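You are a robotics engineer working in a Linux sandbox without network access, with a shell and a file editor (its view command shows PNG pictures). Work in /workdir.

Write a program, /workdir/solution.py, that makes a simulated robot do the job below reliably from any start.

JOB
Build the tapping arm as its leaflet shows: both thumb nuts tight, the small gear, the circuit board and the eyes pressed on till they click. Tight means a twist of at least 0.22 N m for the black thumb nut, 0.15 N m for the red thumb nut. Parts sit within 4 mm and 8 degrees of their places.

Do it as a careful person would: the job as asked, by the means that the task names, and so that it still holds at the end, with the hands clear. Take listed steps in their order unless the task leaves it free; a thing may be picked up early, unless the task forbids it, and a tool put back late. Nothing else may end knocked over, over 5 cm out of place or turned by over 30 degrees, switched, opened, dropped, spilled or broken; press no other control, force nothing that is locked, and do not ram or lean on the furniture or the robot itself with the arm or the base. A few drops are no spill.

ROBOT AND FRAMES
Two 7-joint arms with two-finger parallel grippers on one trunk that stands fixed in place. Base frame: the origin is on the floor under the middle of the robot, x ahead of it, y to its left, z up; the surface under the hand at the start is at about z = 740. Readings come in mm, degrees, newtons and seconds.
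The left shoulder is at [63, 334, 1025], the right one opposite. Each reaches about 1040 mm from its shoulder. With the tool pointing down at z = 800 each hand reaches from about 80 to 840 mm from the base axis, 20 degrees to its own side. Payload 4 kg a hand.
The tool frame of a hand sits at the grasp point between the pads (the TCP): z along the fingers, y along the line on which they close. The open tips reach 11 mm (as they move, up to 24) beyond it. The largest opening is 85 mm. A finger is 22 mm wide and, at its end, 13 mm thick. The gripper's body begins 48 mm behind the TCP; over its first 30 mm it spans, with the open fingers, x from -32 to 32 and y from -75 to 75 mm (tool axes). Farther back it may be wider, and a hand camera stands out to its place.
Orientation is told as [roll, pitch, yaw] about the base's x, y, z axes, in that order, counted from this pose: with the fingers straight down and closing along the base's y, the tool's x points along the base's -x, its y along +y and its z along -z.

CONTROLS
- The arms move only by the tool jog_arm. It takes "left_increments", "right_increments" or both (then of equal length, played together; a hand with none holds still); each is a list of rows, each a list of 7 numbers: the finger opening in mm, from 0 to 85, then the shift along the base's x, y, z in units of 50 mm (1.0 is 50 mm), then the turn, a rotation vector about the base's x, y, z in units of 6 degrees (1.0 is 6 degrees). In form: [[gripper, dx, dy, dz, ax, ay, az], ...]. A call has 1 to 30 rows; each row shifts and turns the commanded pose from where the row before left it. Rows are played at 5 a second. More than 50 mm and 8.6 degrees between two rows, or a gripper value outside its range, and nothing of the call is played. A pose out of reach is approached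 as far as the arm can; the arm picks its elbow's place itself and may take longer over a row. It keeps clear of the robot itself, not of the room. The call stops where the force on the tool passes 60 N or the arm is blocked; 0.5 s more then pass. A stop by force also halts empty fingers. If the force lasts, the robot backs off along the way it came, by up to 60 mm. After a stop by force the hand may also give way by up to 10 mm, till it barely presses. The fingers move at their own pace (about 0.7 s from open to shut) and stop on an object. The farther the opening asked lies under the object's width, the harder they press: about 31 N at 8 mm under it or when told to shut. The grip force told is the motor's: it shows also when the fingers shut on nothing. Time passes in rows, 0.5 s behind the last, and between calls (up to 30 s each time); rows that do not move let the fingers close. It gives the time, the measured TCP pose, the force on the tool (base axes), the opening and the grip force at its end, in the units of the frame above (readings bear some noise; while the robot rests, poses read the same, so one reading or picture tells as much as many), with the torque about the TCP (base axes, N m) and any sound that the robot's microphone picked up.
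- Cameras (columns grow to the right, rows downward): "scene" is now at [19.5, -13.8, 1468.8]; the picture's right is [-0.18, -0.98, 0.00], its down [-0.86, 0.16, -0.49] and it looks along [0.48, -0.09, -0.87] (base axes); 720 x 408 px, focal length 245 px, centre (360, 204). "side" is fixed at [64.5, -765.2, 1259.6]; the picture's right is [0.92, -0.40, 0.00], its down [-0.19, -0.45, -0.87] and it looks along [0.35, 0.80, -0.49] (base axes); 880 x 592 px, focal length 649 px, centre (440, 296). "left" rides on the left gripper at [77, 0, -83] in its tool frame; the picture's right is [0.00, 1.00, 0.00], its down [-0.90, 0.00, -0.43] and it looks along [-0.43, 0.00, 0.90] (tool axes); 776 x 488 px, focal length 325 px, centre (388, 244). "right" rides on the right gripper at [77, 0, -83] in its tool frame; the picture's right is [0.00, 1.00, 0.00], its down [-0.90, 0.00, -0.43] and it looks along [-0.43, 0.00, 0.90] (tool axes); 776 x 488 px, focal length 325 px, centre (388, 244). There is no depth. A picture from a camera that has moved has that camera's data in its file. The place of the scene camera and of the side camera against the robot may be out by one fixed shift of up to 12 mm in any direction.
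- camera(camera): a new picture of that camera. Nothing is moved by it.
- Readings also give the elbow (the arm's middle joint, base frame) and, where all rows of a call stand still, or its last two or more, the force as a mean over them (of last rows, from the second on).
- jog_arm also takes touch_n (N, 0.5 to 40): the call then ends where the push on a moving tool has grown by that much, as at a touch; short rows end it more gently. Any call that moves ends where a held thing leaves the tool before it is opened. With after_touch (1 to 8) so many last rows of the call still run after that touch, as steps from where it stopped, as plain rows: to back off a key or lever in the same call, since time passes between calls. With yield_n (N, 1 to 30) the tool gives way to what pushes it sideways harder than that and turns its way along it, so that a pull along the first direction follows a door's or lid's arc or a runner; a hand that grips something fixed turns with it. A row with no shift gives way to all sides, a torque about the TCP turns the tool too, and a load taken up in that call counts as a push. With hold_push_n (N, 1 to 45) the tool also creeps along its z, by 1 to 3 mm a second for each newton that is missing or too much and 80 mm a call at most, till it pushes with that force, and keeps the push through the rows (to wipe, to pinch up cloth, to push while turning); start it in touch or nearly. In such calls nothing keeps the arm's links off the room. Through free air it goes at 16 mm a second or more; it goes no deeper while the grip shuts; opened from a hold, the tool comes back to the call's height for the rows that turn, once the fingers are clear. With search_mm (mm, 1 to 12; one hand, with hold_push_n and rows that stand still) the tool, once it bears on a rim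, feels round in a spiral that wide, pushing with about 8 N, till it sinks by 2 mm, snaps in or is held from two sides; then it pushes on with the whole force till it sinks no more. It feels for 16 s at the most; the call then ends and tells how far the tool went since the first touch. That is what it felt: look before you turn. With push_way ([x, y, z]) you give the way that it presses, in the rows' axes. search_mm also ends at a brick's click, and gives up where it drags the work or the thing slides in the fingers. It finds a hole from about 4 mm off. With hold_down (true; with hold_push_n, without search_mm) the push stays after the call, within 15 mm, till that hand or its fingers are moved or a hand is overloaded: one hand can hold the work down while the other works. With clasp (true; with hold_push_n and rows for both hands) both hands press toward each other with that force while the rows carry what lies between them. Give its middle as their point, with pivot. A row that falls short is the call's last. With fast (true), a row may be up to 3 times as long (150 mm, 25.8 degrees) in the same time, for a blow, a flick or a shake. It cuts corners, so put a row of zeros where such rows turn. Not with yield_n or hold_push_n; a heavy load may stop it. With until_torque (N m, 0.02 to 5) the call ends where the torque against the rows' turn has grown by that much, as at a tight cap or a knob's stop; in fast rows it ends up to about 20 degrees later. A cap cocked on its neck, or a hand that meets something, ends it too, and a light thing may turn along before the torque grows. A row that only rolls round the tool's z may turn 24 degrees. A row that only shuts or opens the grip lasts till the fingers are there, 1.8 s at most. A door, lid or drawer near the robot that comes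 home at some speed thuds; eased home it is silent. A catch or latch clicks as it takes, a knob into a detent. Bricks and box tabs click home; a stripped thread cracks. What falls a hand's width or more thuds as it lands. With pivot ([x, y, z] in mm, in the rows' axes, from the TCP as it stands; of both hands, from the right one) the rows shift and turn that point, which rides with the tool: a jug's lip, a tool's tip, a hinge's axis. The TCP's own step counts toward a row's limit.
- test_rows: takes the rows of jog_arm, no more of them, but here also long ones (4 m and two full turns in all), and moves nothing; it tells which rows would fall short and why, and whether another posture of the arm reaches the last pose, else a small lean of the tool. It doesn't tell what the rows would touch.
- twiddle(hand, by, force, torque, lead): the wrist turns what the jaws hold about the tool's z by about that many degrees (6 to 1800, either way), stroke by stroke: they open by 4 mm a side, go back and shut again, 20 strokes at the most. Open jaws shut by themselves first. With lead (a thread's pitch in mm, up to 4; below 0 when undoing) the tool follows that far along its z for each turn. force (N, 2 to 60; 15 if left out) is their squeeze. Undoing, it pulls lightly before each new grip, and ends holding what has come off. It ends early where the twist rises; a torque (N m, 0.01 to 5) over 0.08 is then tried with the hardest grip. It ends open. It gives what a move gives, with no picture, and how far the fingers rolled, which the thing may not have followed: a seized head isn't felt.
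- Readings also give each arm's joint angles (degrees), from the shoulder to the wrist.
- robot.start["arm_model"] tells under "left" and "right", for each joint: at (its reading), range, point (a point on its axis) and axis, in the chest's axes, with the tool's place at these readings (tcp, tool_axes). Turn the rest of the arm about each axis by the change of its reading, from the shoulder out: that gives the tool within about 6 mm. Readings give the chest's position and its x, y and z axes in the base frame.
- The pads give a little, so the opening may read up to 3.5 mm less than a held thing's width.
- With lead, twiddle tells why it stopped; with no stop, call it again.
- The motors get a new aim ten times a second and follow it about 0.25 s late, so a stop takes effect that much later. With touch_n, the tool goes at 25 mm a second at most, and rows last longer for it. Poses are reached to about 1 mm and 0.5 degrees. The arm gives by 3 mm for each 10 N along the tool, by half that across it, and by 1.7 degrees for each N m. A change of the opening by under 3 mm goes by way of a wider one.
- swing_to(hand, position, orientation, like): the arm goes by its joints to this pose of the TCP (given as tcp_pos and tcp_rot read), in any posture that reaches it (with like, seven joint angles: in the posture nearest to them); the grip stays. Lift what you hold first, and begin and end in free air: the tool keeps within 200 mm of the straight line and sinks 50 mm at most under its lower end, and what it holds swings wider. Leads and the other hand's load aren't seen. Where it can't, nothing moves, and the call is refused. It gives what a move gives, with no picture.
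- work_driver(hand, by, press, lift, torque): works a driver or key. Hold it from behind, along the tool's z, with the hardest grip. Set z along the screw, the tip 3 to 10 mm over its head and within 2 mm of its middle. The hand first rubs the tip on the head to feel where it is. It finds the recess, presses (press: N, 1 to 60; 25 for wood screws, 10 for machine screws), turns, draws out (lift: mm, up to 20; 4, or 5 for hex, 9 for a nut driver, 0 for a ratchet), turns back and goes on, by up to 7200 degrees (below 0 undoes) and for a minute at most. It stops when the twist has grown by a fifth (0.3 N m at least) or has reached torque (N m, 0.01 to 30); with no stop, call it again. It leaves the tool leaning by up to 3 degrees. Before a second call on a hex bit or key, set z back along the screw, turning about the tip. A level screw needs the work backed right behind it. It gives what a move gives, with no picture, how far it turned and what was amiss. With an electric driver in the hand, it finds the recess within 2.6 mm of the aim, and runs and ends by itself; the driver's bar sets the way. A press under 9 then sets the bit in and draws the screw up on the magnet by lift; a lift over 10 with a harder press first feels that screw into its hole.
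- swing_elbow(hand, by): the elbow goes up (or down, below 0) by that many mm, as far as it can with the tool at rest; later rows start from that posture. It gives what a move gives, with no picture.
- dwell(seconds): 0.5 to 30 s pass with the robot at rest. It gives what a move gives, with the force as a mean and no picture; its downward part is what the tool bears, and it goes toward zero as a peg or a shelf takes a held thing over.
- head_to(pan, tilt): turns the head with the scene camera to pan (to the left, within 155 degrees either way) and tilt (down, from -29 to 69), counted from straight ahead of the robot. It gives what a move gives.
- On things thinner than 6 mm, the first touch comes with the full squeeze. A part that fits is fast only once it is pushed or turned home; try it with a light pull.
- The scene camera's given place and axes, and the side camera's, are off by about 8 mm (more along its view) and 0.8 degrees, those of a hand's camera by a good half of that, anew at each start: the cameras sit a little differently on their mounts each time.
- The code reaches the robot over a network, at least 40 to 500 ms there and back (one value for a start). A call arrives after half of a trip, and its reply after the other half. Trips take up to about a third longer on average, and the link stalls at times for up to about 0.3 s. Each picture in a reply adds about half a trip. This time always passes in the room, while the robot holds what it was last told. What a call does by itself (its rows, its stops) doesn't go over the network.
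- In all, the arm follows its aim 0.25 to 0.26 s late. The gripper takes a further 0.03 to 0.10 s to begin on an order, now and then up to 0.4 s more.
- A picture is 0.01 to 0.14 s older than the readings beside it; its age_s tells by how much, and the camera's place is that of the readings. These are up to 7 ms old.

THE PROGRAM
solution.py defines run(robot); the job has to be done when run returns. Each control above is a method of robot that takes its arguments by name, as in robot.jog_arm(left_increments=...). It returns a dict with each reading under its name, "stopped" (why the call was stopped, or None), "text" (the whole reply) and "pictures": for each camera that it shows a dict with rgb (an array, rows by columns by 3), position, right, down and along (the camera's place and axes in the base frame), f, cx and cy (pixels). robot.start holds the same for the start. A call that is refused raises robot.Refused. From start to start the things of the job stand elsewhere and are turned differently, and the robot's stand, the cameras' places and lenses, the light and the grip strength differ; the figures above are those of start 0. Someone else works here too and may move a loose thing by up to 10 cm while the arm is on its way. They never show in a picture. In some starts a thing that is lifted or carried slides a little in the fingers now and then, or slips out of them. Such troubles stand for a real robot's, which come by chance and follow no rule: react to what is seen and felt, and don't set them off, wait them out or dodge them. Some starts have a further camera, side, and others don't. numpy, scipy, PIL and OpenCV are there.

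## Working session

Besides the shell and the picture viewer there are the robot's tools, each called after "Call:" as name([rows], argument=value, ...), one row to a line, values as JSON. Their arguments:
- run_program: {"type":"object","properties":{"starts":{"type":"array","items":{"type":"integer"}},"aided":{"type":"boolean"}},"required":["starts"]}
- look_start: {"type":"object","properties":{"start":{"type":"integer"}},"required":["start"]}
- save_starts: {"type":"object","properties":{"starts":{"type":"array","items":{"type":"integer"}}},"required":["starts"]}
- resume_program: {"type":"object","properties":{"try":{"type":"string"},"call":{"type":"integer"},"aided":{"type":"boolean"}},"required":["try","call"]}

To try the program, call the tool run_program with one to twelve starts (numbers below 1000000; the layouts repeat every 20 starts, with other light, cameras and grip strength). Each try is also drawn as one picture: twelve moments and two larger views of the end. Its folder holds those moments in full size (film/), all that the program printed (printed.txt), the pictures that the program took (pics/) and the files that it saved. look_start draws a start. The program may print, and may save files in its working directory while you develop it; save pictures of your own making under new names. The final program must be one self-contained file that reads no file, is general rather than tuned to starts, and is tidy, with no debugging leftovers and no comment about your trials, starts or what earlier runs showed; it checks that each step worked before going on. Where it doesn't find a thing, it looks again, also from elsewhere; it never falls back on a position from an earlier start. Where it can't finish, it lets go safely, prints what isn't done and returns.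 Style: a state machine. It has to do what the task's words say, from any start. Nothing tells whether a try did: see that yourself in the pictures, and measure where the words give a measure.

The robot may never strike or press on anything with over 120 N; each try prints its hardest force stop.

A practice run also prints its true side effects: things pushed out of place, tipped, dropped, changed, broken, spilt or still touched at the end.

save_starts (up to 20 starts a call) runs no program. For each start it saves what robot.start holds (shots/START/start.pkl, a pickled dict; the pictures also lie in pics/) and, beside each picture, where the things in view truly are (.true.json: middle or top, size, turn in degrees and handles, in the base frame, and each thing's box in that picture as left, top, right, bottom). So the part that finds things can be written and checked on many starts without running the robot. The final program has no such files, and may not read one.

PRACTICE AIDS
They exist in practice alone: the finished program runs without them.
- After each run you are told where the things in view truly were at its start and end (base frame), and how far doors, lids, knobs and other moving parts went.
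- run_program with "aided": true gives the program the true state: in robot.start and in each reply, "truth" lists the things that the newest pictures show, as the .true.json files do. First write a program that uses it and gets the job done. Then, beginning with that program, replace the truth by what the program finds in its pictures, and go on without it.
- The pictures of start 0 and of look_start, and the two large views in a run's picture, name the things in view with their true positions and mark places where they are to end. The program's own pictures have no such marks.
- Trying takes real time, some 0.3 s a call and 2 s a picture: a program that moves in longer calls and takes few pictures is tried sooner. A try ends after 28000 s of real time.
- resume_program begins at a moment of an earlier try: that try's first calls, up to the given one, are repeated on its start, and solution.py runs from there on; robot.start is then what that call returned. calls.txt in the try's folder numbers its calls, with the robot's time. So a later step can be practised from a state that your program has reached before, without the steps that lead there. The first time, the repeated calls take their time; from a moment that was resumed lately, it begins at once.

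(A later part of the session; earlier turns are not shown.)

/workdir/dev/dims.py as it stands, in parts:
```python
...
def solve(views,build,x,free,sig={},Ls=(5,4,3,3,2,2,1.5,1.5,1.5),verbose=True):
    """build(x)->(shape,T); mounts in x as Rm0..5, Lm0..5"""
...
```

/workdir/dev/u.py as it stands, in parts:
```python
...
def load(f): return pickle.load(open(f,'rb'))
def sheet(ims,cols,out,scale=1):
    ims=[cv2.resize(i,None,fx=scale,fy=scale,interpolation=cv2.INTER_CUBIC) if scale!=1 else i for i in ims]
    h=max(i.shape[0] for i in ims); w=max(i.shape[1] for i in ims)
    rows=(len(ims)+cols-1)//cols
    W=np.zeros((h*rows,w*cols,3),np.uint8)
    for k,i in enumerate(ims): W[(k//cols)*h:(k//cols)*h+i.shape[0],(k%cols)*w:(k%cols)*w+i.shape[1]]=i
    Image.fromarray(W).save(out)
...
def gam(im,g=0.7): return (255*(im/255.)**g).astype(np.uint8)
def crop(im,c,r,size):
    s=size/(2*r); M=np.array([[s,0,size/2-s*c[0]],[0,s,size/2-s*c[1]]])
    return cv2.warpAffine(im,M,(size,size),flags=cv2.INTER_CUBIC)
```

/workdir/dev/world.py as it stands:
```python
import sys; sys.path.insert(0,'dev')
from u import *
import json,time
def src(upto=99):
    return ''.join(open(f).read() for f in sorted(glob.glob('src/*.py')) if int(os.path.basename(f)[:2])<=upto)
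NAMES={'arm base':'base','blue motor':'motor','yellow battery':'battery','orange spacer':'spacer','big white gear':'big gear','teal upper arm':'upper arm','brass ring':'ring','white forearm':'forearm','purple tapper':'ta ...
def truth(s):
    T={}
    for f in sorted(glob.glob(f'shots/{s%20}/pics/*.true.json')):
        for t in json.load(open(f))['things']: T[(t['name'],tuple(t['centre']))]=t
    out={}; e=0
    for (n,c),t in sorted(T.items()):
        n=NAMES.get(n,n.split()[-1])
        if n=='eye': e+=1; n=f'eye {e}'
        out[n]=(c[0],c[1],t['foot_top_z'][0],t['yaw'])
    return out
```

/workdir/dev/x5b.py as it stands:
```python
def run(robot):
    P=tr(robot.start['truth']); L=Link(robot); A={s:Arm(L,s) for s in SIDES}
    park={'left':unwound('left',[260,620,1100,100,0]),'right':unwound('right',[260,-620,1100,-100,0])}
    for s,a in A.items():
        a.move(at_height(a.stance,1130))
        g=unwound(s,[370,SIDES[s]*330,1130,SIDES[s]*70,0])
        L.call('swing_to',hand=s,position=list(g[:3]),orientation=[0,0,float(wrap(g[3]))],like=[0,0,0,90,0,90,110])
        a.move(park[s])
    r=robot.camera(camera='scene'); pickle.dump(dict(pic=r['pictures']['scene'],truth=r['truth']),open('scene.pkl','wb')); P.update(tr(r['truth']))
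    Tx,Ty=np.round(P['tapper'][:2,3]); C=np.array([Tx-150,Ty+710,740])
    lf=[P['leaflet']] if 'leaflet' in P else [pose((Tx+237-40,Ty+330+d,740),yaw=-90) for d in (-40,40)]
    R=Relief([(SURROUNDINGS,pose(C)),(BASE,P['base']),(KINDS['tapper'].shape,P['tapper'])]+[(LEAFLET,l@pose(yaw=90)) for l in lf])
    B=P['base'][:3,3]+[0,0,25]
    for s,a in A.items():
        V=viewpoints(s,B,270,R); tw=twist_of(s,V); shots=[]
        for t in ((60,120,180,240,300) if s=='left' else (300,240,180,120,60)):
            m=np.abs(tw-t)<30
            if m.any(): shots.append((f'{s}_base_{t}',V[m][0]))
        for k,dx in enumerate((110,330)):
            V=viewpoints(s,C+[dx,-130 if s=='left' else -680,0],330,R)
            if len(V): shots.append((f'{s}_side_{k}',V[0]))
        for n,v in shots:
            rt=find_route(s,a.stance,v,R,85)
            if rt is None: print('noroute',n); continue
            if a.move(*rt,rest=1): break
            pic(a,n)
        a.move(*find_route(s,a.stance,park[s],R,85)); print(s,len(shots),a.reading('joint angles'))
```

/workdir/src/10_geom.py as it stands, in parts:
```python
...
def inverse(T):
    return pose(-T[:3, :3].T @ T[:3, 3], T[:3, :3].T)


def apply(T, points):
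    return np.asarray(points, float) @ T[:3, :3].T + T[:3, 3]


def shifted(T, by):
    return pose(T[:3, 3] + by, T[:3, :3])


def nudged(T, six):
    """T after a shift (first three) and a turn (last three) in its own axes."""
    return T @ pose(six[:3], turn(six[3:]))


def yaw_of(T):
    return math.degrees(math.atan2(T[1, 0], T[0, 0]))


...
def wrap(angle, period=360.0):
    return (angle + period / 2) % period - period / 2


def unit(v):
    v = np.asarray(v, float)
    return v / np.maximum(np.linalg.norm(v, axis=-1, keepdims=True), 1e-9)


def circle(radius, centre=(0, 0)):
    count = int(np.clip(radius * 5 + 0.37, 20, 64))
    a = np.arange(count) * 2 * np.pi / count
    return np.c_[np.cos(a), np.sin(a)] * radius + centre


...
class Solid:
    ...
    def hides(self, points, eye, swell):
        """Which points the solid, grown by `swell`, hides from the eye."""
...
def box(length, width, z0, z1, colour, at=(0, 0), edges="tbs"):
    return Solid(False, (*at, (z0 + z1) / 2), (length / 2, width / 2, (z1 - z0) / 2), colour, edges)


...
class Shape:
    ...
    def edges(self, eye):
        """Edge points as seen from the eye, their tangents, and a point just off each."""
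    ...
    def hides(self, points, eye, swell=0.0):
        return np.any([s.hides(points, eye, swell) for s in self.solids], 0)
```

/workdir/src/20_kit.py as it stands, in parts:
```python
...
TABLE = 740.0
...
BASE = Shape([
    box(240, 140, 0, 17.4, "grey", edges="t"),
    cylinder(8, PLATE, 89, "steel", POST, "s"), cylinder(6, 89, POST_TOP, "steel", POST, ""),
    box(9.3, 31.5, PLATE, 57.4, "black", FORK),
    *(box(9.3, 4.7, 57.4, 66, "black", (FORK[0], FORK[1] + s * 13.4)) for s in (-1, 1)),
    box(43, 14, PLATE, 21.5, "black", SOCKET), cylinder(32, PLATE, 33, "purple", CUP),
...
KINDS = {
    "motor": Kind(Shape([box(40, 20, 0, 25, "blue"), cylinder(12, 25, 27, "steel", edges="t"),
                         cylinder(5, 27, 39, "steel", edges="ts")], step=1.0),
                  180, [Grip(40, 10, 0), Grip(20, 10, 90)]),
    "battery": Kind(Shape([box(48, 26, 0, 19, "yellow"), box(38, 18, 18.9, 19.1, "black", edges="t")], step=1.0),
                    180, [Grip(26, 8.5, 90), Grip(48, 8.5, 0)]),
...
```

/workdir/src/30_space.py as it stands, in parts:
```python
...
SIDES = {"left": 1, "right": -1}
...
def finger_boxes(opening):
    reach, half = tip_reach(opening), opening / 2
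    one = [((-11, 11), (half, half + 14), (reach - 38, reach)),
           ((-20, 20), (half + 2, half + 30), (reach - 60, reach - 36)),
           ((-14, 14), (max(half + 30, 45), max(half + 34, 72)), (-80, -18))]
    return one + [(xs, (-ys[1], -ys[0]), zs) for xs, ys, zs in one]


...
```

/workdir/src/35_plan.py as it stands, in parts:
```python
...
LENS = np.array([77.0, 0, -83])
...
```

View /workdir/dev/t.png

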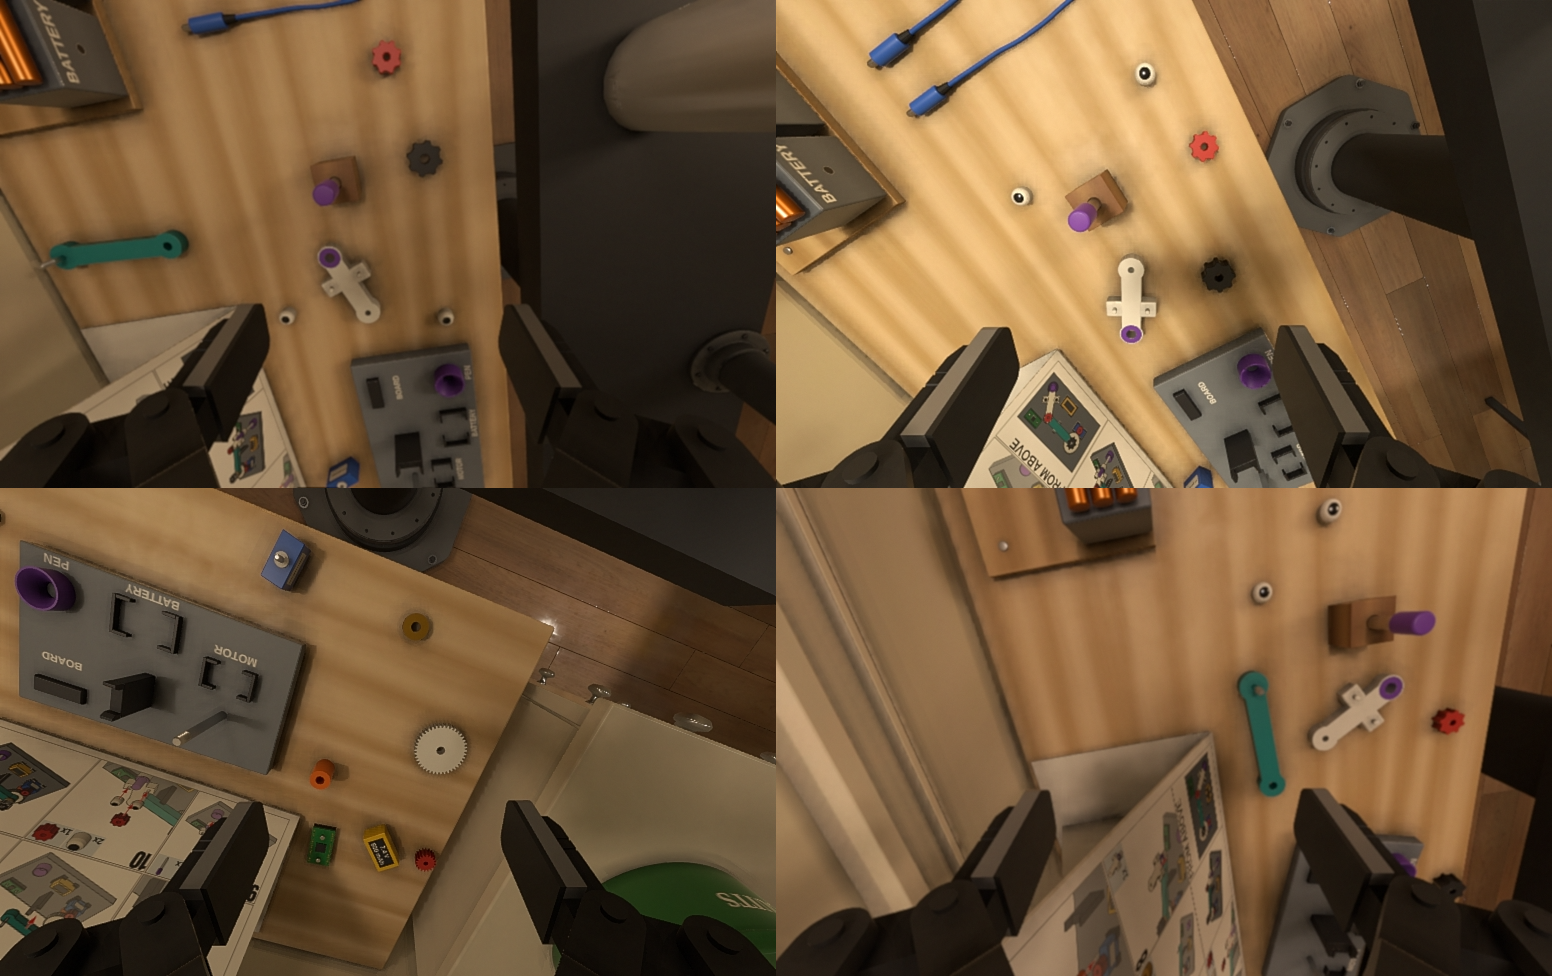

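```bash
cd /workdir && cat > src/50_view.py <<'E'


# --------------------------------------------------------------------------
# Pictures, and fitting shapes to their edges
# --------------------------------------------------------------------------

CAMERA_ON_TOOL = pose(LENS, [[0, -0.9028, -0.43], [1, 0, 0], [0, -0.43, 0.9028]])
PIXEL_NOISE = 1.0


class Camera:
    """What is known of one camera: how it is off on its mount, and how wood looks in it."""

    def __init__(self, name):
        self.name, self.mount, self.wood = name, np.zeros(6), None


class View:
    """One picture. `opening` is that of the jaws, if the camera rides on a hand."""

    def __init__(self, camera, picture, opening=None):
        self.camera, self.rgb = camera, np.asarray(picture["rgb"])
        axes = np.array([picture[key] for key in ("right", "down", "along")], float).T
        self.given = pose(picture["position"], Rotation.from_matrix(axes).as_matrix())
        self.focal, self.centre = picture["f"], np.array([picture["cx"], picture["cy"]]) - 0.5
        self.size = np.array(self.rgb.shape[1::-1])
        self.open = np.ones(self.rgb.shape[:2], np.uint8)
        if opening is not None:
            for limits in finger_boxes(opening):
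                corners = apply(inverse(CAMERA_ON_TOOL), list(itertools.product(*limits)))
                corners[:, 2] = np.maximum(corners[:, 2], 5)
                fill(self.open, self.pixels(apply(inverse(nudged(pose(), camera.mount)), corners)), 0)

    @property
    def pose(self):
        return nudged(self.given, self.camera.mount)

    @property
    def eye(self):
        return self.pose[:3, 3]

    @functools.cached_property
    def slopes(self):
        soft = cv2.GaussianBlur(np.sqrt(self.rgb + np.float32(6)) * 20, (0, 0), 0.6)
        return cv2.Scharr(soft, -1, 1, 0) / 32, cv2.Scharr(soft, -1, 0, 1) / 32

    def pixels(self, local):
        return local[..., :2] / np.maximum(local[..., 2:], 1.0) * self.focal + self.centre

    def project(self, points):
        return self.pixels(apply(inverse(self.pose), points))

    def on_level(self, pixels, z):
        """Where the rays through the pixels meet the height z."""
        pixels = np.asarray(pixels, float)
        rays = np.concatenate([(pixels - self.centre) / self.focal, np.ones_like(pixels[..., :1])], -1)
        rays = rays @ self.pose[:3, :3].T
        return self.eye + rays * (z - self.eye[2]) / np.minimum(rays[..., 2:], -1e-3)

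    def shows(self, pixels, border=4):
        """Which pixels lie in the picture and beside the fingers."""
        cell = np.clip(np.rint(pixels), 0, self.size - 1).astype(int)
        inside = ((pixels > border) & (pixels < self.size - 1 - border)).all(-1)
        return inside & (self.open[cell[..., 1], cell[..., 0]] > 0)

    def nearest_edges(self, pixels, normals, reach):
        """How far along each normal the best edge lies, and how clear it is (0 to 1)."""
        steps = np.arange(-reach - 0.5, reach + 0.51, 0.5)
        grid = (pixels[:, None] + normals[:, None] * steps[:, None]).astype(np.float32)
        slope = sum(cv2.remap(self.slopes[k], grid, None, cv2.INTER_CUBIC) * normals[:, k, None, None]
                    for k in (0, 1))
        slope = np.linalg.norm(slope, axis=2)
        before, at, after = slope[:, :-2], slope[:, 1:-1], slope[:, 2:]
        merit = at * np.exp(-(steps[1:-1] / reach) ** 2) * ((at >= before) & (at >= after))
        best = np.arange(len(pixels)), merit.argmax(1)
        bend = np.minimum((before - 2 * at + after)[best], -1e-6)
        offset = steps[1:-1][best[1]] + 0.25 * np.clip((before - after)[best] / bend, -2, 2)
        return offset, np.clip((at[best] - 1.5) / 5, 0, 1) * (merit[best] > 0)


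def fill(image, pixels, value):
    hull = cv2.convexHull(np.rint(np.clip(pixels, -3000, 3000) * 16).astype(np.int32))
    cv2.fillConvexPoly(image, hull, value, shift=4)


def hidden(points, eye, bodies, swell=1.0):
    """Which points (base frame) lie behind the bodies, each a (shape, pose)."""
    behind = np.zeros(len(points), bool)
    for shape, T in bodies:
        behind |= shape.hides(apply(inverse(T), points), apply(inverse(T), eye), swell)
    return behind


def edge_terms(view, shape, T, reach, others):
    """Offsets and weights of the shape's visible edges, and their derivatives by the
    shape's pose and the camera's mount."""
    to_camera = inverse(view.pose) @ T
    eye = inverse(to_camera)[:3, 3]
    points, tangents, beside = shape.edges(eye)
    local = apply(to_camera, points)
    pixels = view.pixels(local)
    run = view.pixels(apply(to_camera, points + 0.1 * tangents)) - pixels
    keep = view.shows(pixels) & (np.linalg.norm(run, axis=1) > 0.03 * view.focal / np.abs(local[:, 2]))
    keep[keep] = ~shape.hides(beside[keep], eye) & ~hidden(apply(T, beside[keep]), view.eye, others)
    if not keep.any():
        return np.zeros(0), np.zeros(0), np.zeros((0, 12))
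    points, local, normals = points[keep], local[keep], unit(run[keep])[:, ::-1] * [1, -1]
    offsets, clear = view.nearest_edges(pixels[keep], normals, reach)
    by_point = np.c_[normals, -(normals * local[:, :2]).sum(1) / local[:, 2]] * view.focal / local[:, 2:]
    by_body = by_point @ to_camera[:3, :3]
    rates = np.c_[by_body, np.radians(np.cross(points, by_body)), -by_point, -np.radians(np.cross(local, by_point))]
    return offsets, clear / (1 + (offsets / (0.35 * reach)) ** 2) ** 2, rates


@dataclasses.dataclass
class Fit:
    pose: np.ndarray
    support: float
    count: int
    spread: np.ndarray


def fit_edges(views, shape, start, freedom, others=(), reaches=(4, 3, 3, 2, 2, 1.5, 1.5), mount_freedom=None):
    """Moves the shape till its edges lie on those in the views. `freedom` tells how far
    each of its six coordinates may be off; with `mount_freedom` the camera is adjusted too."""
    sigma = np.r_[freedom, np.zeros(6) if mount_freedom is None else mount_freedom]
    prior = np.diag(1 / np.maximum(sigma, 1e-4) ** 2)
    camera, T, moved = views[0].camera, start, np.zeros(12)
    for reach in reaches:
        offsets, weights, rates = map(np.concatenate, zip(*(edge_terms(v, shape, T, reach, others) for v in views)))
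        weighted = rates.T * weights / PIXEL_NOISE ** 2
        normal = weighted @ rates + prior
        step = np.linalg.solve(normal, weighted @ offsets - prior @ moved) * (sigma > 0)
        T, moved = nudged(T, step[:6]), moved + step
        camera.mount = camera.mount + step[6:]
    spread = np.sqrt(np.diag(np.linalg.inv(normal)))[:6]
    return Fit(T, weights.sum() / max(len(weights), 1), len(weights), spread)
E
cat > dev/v.py <<'E'
import sys; sys.path.insert(0,'dev')
from world import *
exec(src(59))
def tr(L):
    P={};e=0
    for t in L:
        n=NAMES.get(t['name'],t['name'].split()[-1])
        if n=='eye': e+=1; n=f'eye {e}'
        P[n]=pose((*t['centre'][:2],t['foot_top_z'][0]),yaw=t['yaw'])
    return P
def kind(n): return KINDS['eye' if n.startswith('eye') else n]
S8=(0,2,4,7,8,11,15,18)
def shots(s,side,run='011'):
    return {os.path.basename(f)[:-4]:load(f) for f in sorted(glob.glob(f'runs/{run}_start{s}/{side}_*.pkl'))}
def draw(v,shape,T,size=300,r=None,others=(),dots=True):
    a=v.project(apply(T,shape.corners)); c=(a.max(0)+a.min(0))/2; r=r or (a.max(0)-a.min(0)).max()*.65
    im=gam(crop(v.rgb,c,r,size),.7); s=size/2/r
    eye=apply(inverse(T),v.eye); p,t,o=shape.edges(eye); uv=v.project(apply(T,p)); ok=v.shows(uv)&~shape.hides(o,eye)&~hidden(apply(T,o),v.eye,others)
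    if dots:
      for p in uv[ok]: cv2.circle(im,tuple(np.round(((p-c)*s+size/2)*16).astype(int)),10,(0,255,255),-1,cv2.LINE_AA,4)
    return im
E
cat > dev/cal1.py <<'E'
from v import *
out={}
for s in S8:
    P=tr(load(f'runs/011_start{s}/scene.pkl')['truth'])
    for side in SIDES:
        cam=Camera(side); D=shots(s,side); V=[View(cam,d['pic'],d['width']) for n,d in D.items() if 'base' in n]
        t=time.time()
        f=fit_edges(V,BASE,P['base'],[3,3,0,0,0,1],reaches=(12,10,8,6,5,4,3,3,2,2,1.5,1.5,1.5),mount_freedom=[6,6,10,1,1,1])
        print(s,side,len(V),f.pose[:2,3]-P['base'][:2,3],'%.2f'%wrap(yaw_of(f.pose)-yaw_of(P['base'])),'sup %.2f'%f.support,f.count,cam.mount.round(2),'%.1fs'%(time.time()-t))
        out[s,side]=(cam.mount,f.pose)
pickle.dump(out,open('dev/mounts.pkl','wb'))
E
python dev/cal1.py
```

```text
0 left 5 [1.226 1.096] -0.20 sup 0.47 5643 [-2.28  5.44 -3.43 -0.23 -0.16 -0.04] 1.9s
0 right 5 [0.092 0.082] -0.59 sup 0.45 5485 [ 1.71  0.16 -1.66 -0.06 -0.11  0.33] 1.8s
2 left 5 [1.294 0.756] 0.48 sup 0.56 5576 [-2.25 -2.78  4.89 -0.3  -0.11 -0.14] 1.8s
2 right 5 [-0.025  0.071] 0.03 sup 0.56 5600 [-1.51  6.3  -2.05  0.54  0.12  0.14] 1.8s
4 left 5 [-1.116  1.202] 0.75 sup 0.58 5590 [-2.95 -1.93  5.9  -0.07  0.11 -0.91] 1.8s
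4 right 5 [ 0.065 -0.014] 0.56 sup 0.32 5433 [ 8.6   2.12  8.51  1.16 -0.47 -0.74] 1.8s
7 left 5 [ 0.828 -0.506] -0.28 sup 0.56 5676 [-0.94  4.41 -6.22  0.27  0.    0.49] 1.8s
7 right 5 [-0.026  0.615] -0.48 sup 0.56 5386 [ 1.72  0.53  8.37 -0.19 -0.34  0.66] 1.8s
8 left 5 [ 0.6   -0.689] 0.25 sup 0.60 5643 [ 1.35 -2.07  0.25  0.44 -0.06  0.42] 1.8s
8 right 5 [0.275 0.579] -0.04 sup 0.57 5439 [  1.53  -0.36 -12.89   0.24  -0.12   0.42] 1.8s
11 left 5 [ 0.827 -0.39 ] -0.18 sup 0.41 5533 [-0.92  3.17 -2.52 -1.07  0.22 -0.04] 1.8s
11 right 5 [0.144 0.924] 0.07 sup 0.54 5418 [ 5.21  0.88 -1.5  -0.04 -0.17 -0.14] 1.7s
15 left 5 [ 0.932 -0.799] -0.26 sup 0.45 5390 [ 1.03 -2.87 -3.1   0.2  -0.87  0.17] 1.7s
15 right 5 [0.349 0.285] -0.92 sup 0.48 5595 [-1.72  7.03 -1.59 -0.05 -0.11  1.03] 1.8s
18 left 5 [-0.688 -0.219] 0.63 sup 0.49 5501 [-1.4  -1.17 -5.4  -0.3   0.15 -0.27] 1.8s
18 right 5 [ 0.825 -0.294] -0.24 sup 0.47 5550 [-5.24  2.24  3.06  0.1   0.68  0.49] 1.7s
```

```bash
cd /workdir && cat > dev/stats.py <<'E'
from v import *
M=load('dev/mounts.pkl')
COL=sorted({s.colour for k in KINDS.values() for s in k.shape.solids}|{'grey','brown'})
def paint(v,bodies):
    lab=np.zeros(v.rgb.shape[:2],np.int32); items=[]
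    for bi,(n,sh,T) in enumerate(bodies):
        for s in sh.solids: items.append((apply(T,s.centre)[2]+s.half[2],bi,s,T))
    for z,bi,s,T in sorted(items,key=lambda i:i[0]):
        fill(lab,v.project(apply(T,s.corners())),(bi+1)*100+COL.index(s.colour))
    return lab
def feat(rgb):
    l=np.log(rgb.astype(np.float32)+4); return np.dstack([l[...,0]-l[...,1],l[...,2]-l[...,1],l.mean(2)])
R={}
for s in S8:
    P=tr(load(f'runs/011_start{s}/scene.pkl')['truth']); C=np.r_[P['tapper'][:2,3]+[-150,710],740]
    lf=truth(s).get('leaflet'); 
    for side in SIDES:
        if (s,side) in ((4,'right'),(11,'left')): continue
        cam=Camera(side); cam.mount=M[s,side][0]; W=[]; G=[]
        for n,d in shots(s,side).items():
            v=View(cam,d['pic'],d['width']); F=feat(cv2.GaussianBlur(v.rgb,(0,0),.7))
            B=[(k,BASE if k=='base' else kind(k).shape,T) for k,T in P.items() if k in KINDS or k.startswith('eye') or k=='base']
            lab=paint(v,B); uv=np.dstack(np.meshgrid(np.arange(776),np.arange(488))); X=v.on_level(uv,740)-C
            leaf=np.zeros_like(lab); fill(leaf,v.project(apply(pose((C[0]+387,C[1]-380,740)),box(290,520,0,265,'w').corners())),1)
            ok=(v.open>0)&(leaf==0)
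            bench=(X[...,0]>10)&(X[...,0]<300)&(X[...,1]<-10)&(X[...,1]>-830)&ok&(cv2.dilate((lab>0).astype(np.uint8),np.ones((9,9)))==0)
            if bench.sum()>3000: W.append(F[bench][::20])
            G.append((F,lab,ok,B))
        w=np.median(np.vstack(W),0); print(s,side,'wood',w.round(2),'per view L',np.array([np.median(x[:,2]) for x in W]).round(2),'sd',np.vstack(W).std(0).round(2))
        R.setdefault(('wood','wood'),[]).append((np.vstack(W)-w)[::10])
        for F,lab,ok,B in G:
            for l in np.unique(lab):
                if l==0: continue
                m=cv2.erode(((lab==l)&ok).astype(np.uint8),np.ones((3,3)))>0
                if m.sum()>8:
                    x=F[m]-w; R.setdefault((B[l//100-1][0].rstrip(' 12'),COL[l%100]),[]).append(x[np.random.randint(len(x),size=150)])
for k,x in sorted(R.items(),key=lambda i:i[0][::-1]):
    a=np.vstack(x); med=np.array([np.median(y,0) for y in x]); q=np.percentile(a,[10,50,90],axis=0)
    print('%-10s %-7s %3d'%(*k,len(x)),' | '.join('%5.2f %5.2f %5.2f'%tuple(q[:,i]) for i in range(3)),' sd of med',med.std(0).round(2))
pickle.dump(R,open('dev/colstats.pkl','wb'))
E
python dev/stats.py
```

```text
0 left wood [ 0.23 -0.44  4.66] per view L [4.53 4.72 4.67 4.63 4.7  4.56 4.71] sd [0.03 0.05 0.22]
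0 right wood [ 0.31 -0.49  4.56] per view L [4.51 4.59 4.55 4.51 4.53 4.63 4.65] sd [0.03 0.06 0.21]
2 left wood [ 0.3  -0.48  4.82] per view L [4.76 4.81 4.82 4.81 4.82 4.85 4.83] sd [0.03 0.05 0.2 ]
2 right wood [ 0.28 -0.48  4.89] per view L [4.83 4.89 4.84 4.76 4.87 5.02 5.02] sd [0.03 0.06 0.26]
4 left wood [ 0.25 -0.46  4.89] per view L [4.81 4.96 4.89 4.98 4.88 4.91 4.78] sd [0.03 0.06 0.21]
7 left wood [ 0.22 -0.41  4.89] per view L [4.88 4.94 4.94 4.79 4.82 4.97 4.93] sd [0.03 0.06 0.21]
7 right wood [ 0.27 -0.43  4.88] per view L [4.77 4.91 4.87 4.93 4.81 4.9  4.97] sd [0.04 0.06 0.21]
8 left wood [ 0.29 -0.48  4.67] per view L [4.65 4.66 4.74 4.75 4.64 4.63 4.64] sd [0.03 0.05 0.16]
8 right wood [ 0.26 -0.47  4.7 ] per view L [4.66 4.74 4.7  4.66 4.65 4.72 4.79] sd [0.03 0.06 0.26]
11 right wood [ 0.21 -0.43  4.99] per view L [4.9  5.03 4.94 5.02 4.99 5.01 5.01] sd [0.03 0.06 0.25]
15 left wood [ 0.3  -0.48  4.75] per view L [4.7  4.79 4.81 4.73 4.68 4.7  4.69] sd [0.03 0.05 0.16]
15 right wood [ 0.33 -0.49  4.78] per view L [4.74 4.72 4.83 4.84 4.77 4.92 4.82] sd [0.03 0.05 0.25]
18 left wood [ 0.33 -0.47  4.65] per view L [4.71 4.69 4.63 4.79 4.68 4.53 4.62] sd [0.03 0.05 0.2 ]
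18 right wood [ 0.33 -0.46  4.69] per view L [4.77 4.68 4.64 4.61 4.63 4.72 4.77] sd [0.03 0.06 0.23]
base       black    85 -0.18 -0.15 -0.10 |  0.21  0.29  0.33 | -1.62 -0.98 -0.50  sd of med [0.02 0.03 0.28]
battery    black    41 -0.16 -0.11  0.05 | -0.73  0.19  0.28 | -1.29 -0.74 -0.13  sd of med [0.05 0.25 0.21]
black nut  black    48 -0.15 -0.10  0.13 | -0.14  0.23  0.31 | -2.16 -0.92 -0.53  sd of med [0.08 0.13 0.43]
board      black    28 -0.84 -0.27 -0.12 | -0.28  0.12  0.27 | -1.37 -1.19 -0.76  sd of med [0.15 0.12 0.19]
eye        black    74 -0.18 -0.11 -0.02 |  0.00  0.20  0.33 | -1.46 -0.72  0.20  sd of med [0.03 0.06 0.42]
motor      blue     63 -0.66 -0.33 -0.06 |  0.20  0.74  0.93 | -1.17 -0.64 -0.35  sd of med [0.14 0.15 0.21]
ring       brass    47  0.08  0.15  0.28 | -1.44 -1.04 -0.45 | -1.47 -0.98 -0.42  sd of med [0.04 0.22 0.28]
board      green    30 -1.12 -0.64  0.04 | -0.46 -0.32 -0.03 | -1.49 -0.92 -0.52  sd of med [0.28 0.15 0.16]
base       grey     94 -0.21 -0.19 -0.15 |  0.27  0.33  0.35 | -0.60 -0.26 -0.10  sd of med [0.02 0.03 0.09]
spacer     orange   51  0.34  0.54  0.61 | -1.11 -0.75 -0.25 | -1.42 -0.91 -0.27  sd of med [0.05 0.25 0.27]
base       purple   79 -0.04  0.38  0.50 |  0.54  1.19  1.37 | -1.51 -0.93 -0.47  sd of med [0.06 0.15 0.14]
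forearm    purple   54 -0.01  0.19  0.29 |  0.41  0.90  1.04 | -1.11 -0.27 -0.03  sd of med [0.03 0.06 0.14]
tapper     purple   16  0.14  0.28  0.36 |  0.52  0.96  1.08 | -0.77 -0.27 -0.08  sd of med [0.05 0.15 0.16]
red nut    red      47  0.34  0.80  1.04 | -0.32  0.06  0.23 | -1.87 -0.74 -0.34  sd of med [0.14 0.13 0.39]
small gear red      38  0.60  0.95  1.31 | -0.16  0.10  0.25 | -1.91 -0.94 -0.50  sd of med [0.14 0.09 0.29]
base       steel    70 -0.21 -0.18 -0.10 |  0.18  0.32  0.35 | -0.78 -0.55 -0.11  sd of med [0.02 0.03 0.17]
forearm    steel    57 -0.16 -0.14 -0.09 |  0.15  0.23  0.26 | -0.38  0.11  0.35  sd of med [0.02 0.03 0.17]
motor      steel    49 -0.34 -0.16 -0.11 |  0.23  0.30  0.69 | -0.70 -0.22  0.17  sd of med [0.05 0.11 0.25]
tapper     steel    38  0.07  0.15  0.26 | -0.39 -0.17  0.05 | -1.27 -0.88 -0.36  sd of med [0.06 0.16 0.32]
upper arm  steel    28 -1.18 -0.30 -0.05 |  0.09  0.24  0.32 | -1.02 -0.43  0.19  sd of med [0.32 0.08 0.36]
upper arm  teal     41 -1.14 -0.87 -0.32 |  0.04  0.28  0.30 | -1.21 -0.44 -0.23  sd of med [0.21 0.06 0.32]
big gear   white    56 -0.15 -0.14 -0.10 |  0.16  0.22  0.25 | -0.35  0.19  0.38  sd of med [0.02 0.03 0.18]
board      white    27 -1.02 -0.54 -0.20 | -0.43 -0.10  0.24 | -1.17 -0.75  0.02  sd of med [0.23 0.21 0.38]
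eye        white    86 -0.12 -0.06  0.00 | -0.01  0.11  0.21 | -0.77 -0.23  0.18  sd of med [0.03 0.05 0.24]
forearm    white    67 -0.16 -0.14 -0.02 |  0.03  0.25  0.27 | -0.72  0.32  0.45  sd of med [0.03 0.06 0.24]
wood       wood     14 -0.03  0.00  0.04 | -0.08 -0.00  0.05 | -0.30  0.00  0.17  sd of med [0. 0. 0.]
battery    yellow   44  0.03  0.09  0.13 | -1.89 -1.19 -0.35 | -1.20 -0.78 -0.28  sd of med [0.03 0.34 0.26]
```

```bash
cd /workdir
cat > src/55_colour.py <<'E'


# --------------------------------------------------------------------------
# Finding shapes by their colours. A tint is (log red/green, log blue/green,
# log brightness), counted from that of the bench's wood.
# --------------------------------------------------------------------------

USUAL_WOOD, COLOURLESS = np.array([0.28, -0.46]), np.array([-0.15, 0.26])
# The hue's direction from colourless, its tolerance, and the strength from which it counts.
HUES = {"red": (-10, 18, 0.45), "orange": (-54, 11, 0.6), "yellow": (-80, 12, 0.55), "brass": (-75, 12, 0.52),
        "green": (-135, 22, 0.3), "teal": (178, 20, 0.3), "blue": (118, 24, 0.22), "purple": (60, 20, 0.3),
        "brown": (-50, 16, 0.38)}


def ramp(values, zero, one):
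    return np.clip((values - zero) / (one - zero), 0, 1)


def tints(rgb):
    red, green, blue = cv2.split(np.log(cv2.GaussianBlur(rgb.astype(np.float32), (0, 0), 0.6) + 4))
    return np.dstack([red - green, blue - green, (red + green + blue) / 3])


def learn_wood(views, around, reach):
    """Takes the camera's tint of wood from the bench round a place."""
    steps = np.linspace(-reach, reach, 60)
    points = np.array([(around[0] + x, around[1] + y, TABLE) for x in steps for y in steps])
    found = []
    for view in views:
        pixels = view.project(points)
        found.append(tints(view.rgb)[tuple(np.rint(pixels[view.shows(pixels)]).astype(int).T[::-1])])
    found, wood = np.vstack(found), USUAL_WOOD
    for tolerance in (0.14, 0.1, 0.08, 0.08):
        alike = found[np.linalg.norm(found[:, :2] - wood[:2], axis=1) < tolerance]
        if len(alike) < 30:
            return False
        wood = np.median(alike[alike[:, 2] >= np.percentile(alike[:, 2], 20)], 0)
    views[0].camera.wood = wood
    return True


def likeness(view, colour):
    """For each pixel, how much it looks like that colour (0 to 1)."""
    if not view.maps:
        tint = tints(view.rgb) - view.camera.wood.astype(np.float32)
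        a, b = cv2.split(tint[..., :2] - COLOURLESS.astype(np.float32))
        view.maps.update(hue=np.degrees(np.arctan2(b, a)), strength=np.hypot(a, b), light=tint[..., 2],
                         wood=ramp(np.hypot(1.6 * tint[..., 0], tint[..., 1]), 0.2, 0.1))
    maps = view.maps
    if colour not in maps:
        strength, light = maps["strength"], maps["light"]
        if colour in HUES:
            hue, tolerance, least = HUES[colour]
            like = ramp(np.abs(wrap(maps["hue"] - hue)), 1.5 * tolerance, 0.7 * tolerance)
            like *= ramp(strength, 0.8 * least, 1.2 * least)
        elif colour == "black":
            like = ramp(light, -0.25, -0.6) * ramp(strength + 0.25 * np.minimum(light + 0.8, 0), 0.3, 0.17)
        else:
            like = ramp(strength, 0.25, 0.14)
            like *= {"white": ramp(light, -0.8, -0.3), "steel": 1.0,
                     "grey": ramp(light, -1.3, -0.8) * ramp(light, 0.25, 0.05)}[colour]
        maps[colour] = like.astype(np.float32)
    return maps[colour]


def probes(view, shape, T, others):
    """Points on and round the shape's outline in the view. Gives (colour, points, weight) for each
    of its colours and, with a weight below zero, for the rim in which its main colour has to end."""
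    corners = [apply(T, solid.corners()) for solid in shape.solids]
    pixels = [view.project(c) for c in corners]
    low, high = np.vstack(pixels).min(0), np.vstack(pixels).max(0)
    pitch = max(0.7, math.sqrt(np.prod(high - low)) / 22)
    low, size = low - 5 * pitch, np.minimum((high - low) / pitch + 11, 200).astype(int)
    colours = list(dict.fromkeys(solid.colour for solid in shape.solids))
    fine = np.zeros(4 * size[::-1], np.uint8)
    for k in np.argsort([c[:, 2].max() for c in corners]):
        fill(fine, (pixels[k] - low) * 4 / pitch, 1 + colours.index(shape.solids[k].colour))
    label = fine[::4, ::4].copy()
    label[(cv2.dilate(label, cv2.getStructuringElement(cv2.MORPH_ELLIPSE, (7, 7))) > 0) & (label == 0)] = 255
    cells = np.argwhere(label)
    points = view.on_level(low + pitch * cells[:, ::-1], apply(T, shape.solids[0].centre)[2])
    label, free = label[tuple(cells.T)], ~hidden(points, view.eye, others)
    shares = np.sqrt(np.bincount(label, minlength=256)[1:len(colours) + 1])
    groups = [(k + 1, colour, share) for k, (colour, share) in enumerate(zip(colours, shares / shares.sum()))]
    return [(colour, points[(label == k) & free], share / (label == k).sum())
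            for k, colour, share in groups + [(255, colours[0], -1.0)] if (label == k).any()]


def agreement(view, groups, shifts):
    """For each level shift of the probes: how well the colours agree, and the share that is in sight."""
    gain, seen = np.zeros((2, len(shifts))), np.zeros((2, len(shifts)))
    for colour, points, weight in groups:
        if len(points):
            pixels = view.project(points + shifts[:, None]).astype(np.float32)
            shown = view.shows(pixels, 1)
            gain[int(weight < 0)] += weight * (cv2.remap(likeness(view, colour), pixels, None, 1) * shown).sum(1)
            seen[int(weight < 0)] += abs(weight) * shown.sum(1)
    return (gain / np.maximum(seen, 0.4)).sum(0), seen[0]


def level_grid(reach, count):
    steps = np.linspace(-reach, reach, count)
    return np.array([(x, y, 0) for x in steps for y in steps])


def turned(T, angle):
    return pose(T[:3, 3], pose(yaw=angle)[:3, :3] @ T[:3, :3])


def match(view, shape, guess, reach, swing, others=()):
    """The best agreement of colours within `reach` mm and `swing` degrees of the guess, and its pose."""
    score, step = -1.0, min(15.0, 400 / shape.radius)
    while True:
        options, shifts = [], level_grid(reach, 9)
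        count = math.ceil(swing / step - 0.01)
        for angle in step * np.arange(-count, count + 1):
            T = turned(guess, angle)
            scores, _ = agreement(view, probes(view, shape, T, others), shifts)
            options.append((scores.max(), shifted(T, shifts[scores.argmax()])))
        score, guess = max(options, key=lambda option: option[0])
        if reach < 2.5:
            return score, guess
        reach, swing, step = reach / 3, min(swing, 0.8 * step), step / 2.5


def verdict(view, shape, T, others=()):
    """The agreement of colours with the shape just there, and the share of it that is in sight."""
    if apply(inverse(view.pose), T[:3, 3])[2] < 40 or not view.shows(view.project(T[:3, 3]), -60):
        return 0.0, 0.0
    score, seen = agreement(view, probes(view, shape, T, others), np.zeros((1, 3)))
    return score[0], seen[0]


def blobs(view, shape, z):
    """Places at height z where the view has patches of the shape's main colour."""
    main = shape.solids[0]
    mask = (likeness(view, main.colour) > 0.4).astype(np.uint8) * view.open
    _, _, stats, middles = cv2.connectedComponentsWithStats(cv2.morphologyEx(mask, cv2.MORPH_CLOSE, np.ones((3, 3))))
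    places = view.on_level(middles[1:], z)
    area = stats[1:, cv2.CC_STAT_AREA] * (apply(inverse(view.pose), places)[:, 2] / view.focal) ** 2
    share = area / (4 * main.half[0] * main.half[1])
    return places[(share > 0.15) & (share < 5)]
E
python - <<'E'
import re
s=open('/workdir/src/50_view.py').read()
s=s.replace('''        self.open = np.ones(self.rgb.shape[:2], np.uint8)
''','''        self.open, self.maps = np.ones(self.rgb.shape[:2], np.uint8), {}
''')
s=s.replace('''        inside = ((pixels > border) & (pixels < self.size - 1 - border)).all(-1)
        return inside & (self.open[cell[..., 1], cell[..., 0]] > 0)''','''        inside = ((pixels > border) & (pixels < self.size - 1 - border)).all(-1)
        return inside & (self.open[cell[..., 1], cell[..., 0]] > 0)''')
open('/workdir/src/50_view.py','w').write(s)
E
cat > dev/t1.py <<'E'
from v import *
ims=[]
for s in S8:
    d=load(f'runs/011_start{s}/scene.pkl'); P=tr(d['truth']); v=View(Camera('scene'),d['pic'])
    learn_wood([v],(500,0),330); t=time.time()
    R=[]
    for p in blobs(v,BASE,758):
        sc,T=match(v,BASE,pose((*p[:2],740)),30,180); R.append((round(sc,2),*(T[:2,3]-P['base'][:2,3]).round(),round(wrap(yaw_of(T)-yaw_of(P['base'])))))
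    print(s,v.camera.wood.round(2),[tuple(map(float,r)) for r in sorted(R,reverse=True)[:3]],len(R),'%.1fs'%(time.time()-t))
    ims.append((np.dstack([likeness(v,'wood'),likeness(v,'grey'),likeness(v,'white')])*255).astype(np.uint8))
sheet(ims,3,'dev/t.png',.8)
E
python dev/t1.py
```

```text
0 [ 0.3  -0.48  4.54] [(0.91, -7.0, 6.0, 0.0), (0.41, 244.0, -578.0, 174.0), (0.33, 260.0, -127.0, -7.0)] 7 23.3s
2 [ 0.26 -0.45  4.86] [(0.9, -15.0, -1.0, 1.0), (0.45, 257.0, -562.0, -12.0), (0.4, -309.0, -350.0, -7.0)] 5 15.6s
4 [ 0.28 -0.48  4.96] [(0.44, 206.0, -556.0, 174.0), (0.4, -430.0, 481.0, 1.0), (-0.05, 1350.0, 1654.0, 168.0)] 3 8.7s
7 [ 0.28 -0.45  4.92] [(0.89, -15.0, 16.0, -1.0)] 1 3.4s
8 [ 0.24 -0.44  4.55] [(0.85, 3.0, -0.0, 2.0), (0.24, 961.0, -1914.0, 27.0), (0.21, 222.0, -796.0, -179.0)] 9 28.9s
11 [ 0.24 -0.45  4.98] [(0.88, -6.0, 19.0, 0.0), (0.41, 191.0, -489.0, 164.0), (0.36, 192.0, -879.0, 165.0)] 4 12.7s
15 [ 0.3  -0.48  4.65] [(0.85, -17.0, -8.0, -2.0), (0.58, -595.0, -376.0, 2.0), (0.29, 1076.0, -1638.0, 10.0)] 6 17.7s
18 [ 0.29 -0.45  4.72] [(0.53, 171.0, -1050.0, 12.0), (0.46, 195.0, -572.0, -173.0), (0.42, -434.0, -239.0, -82.0)] 5 16.0s
```

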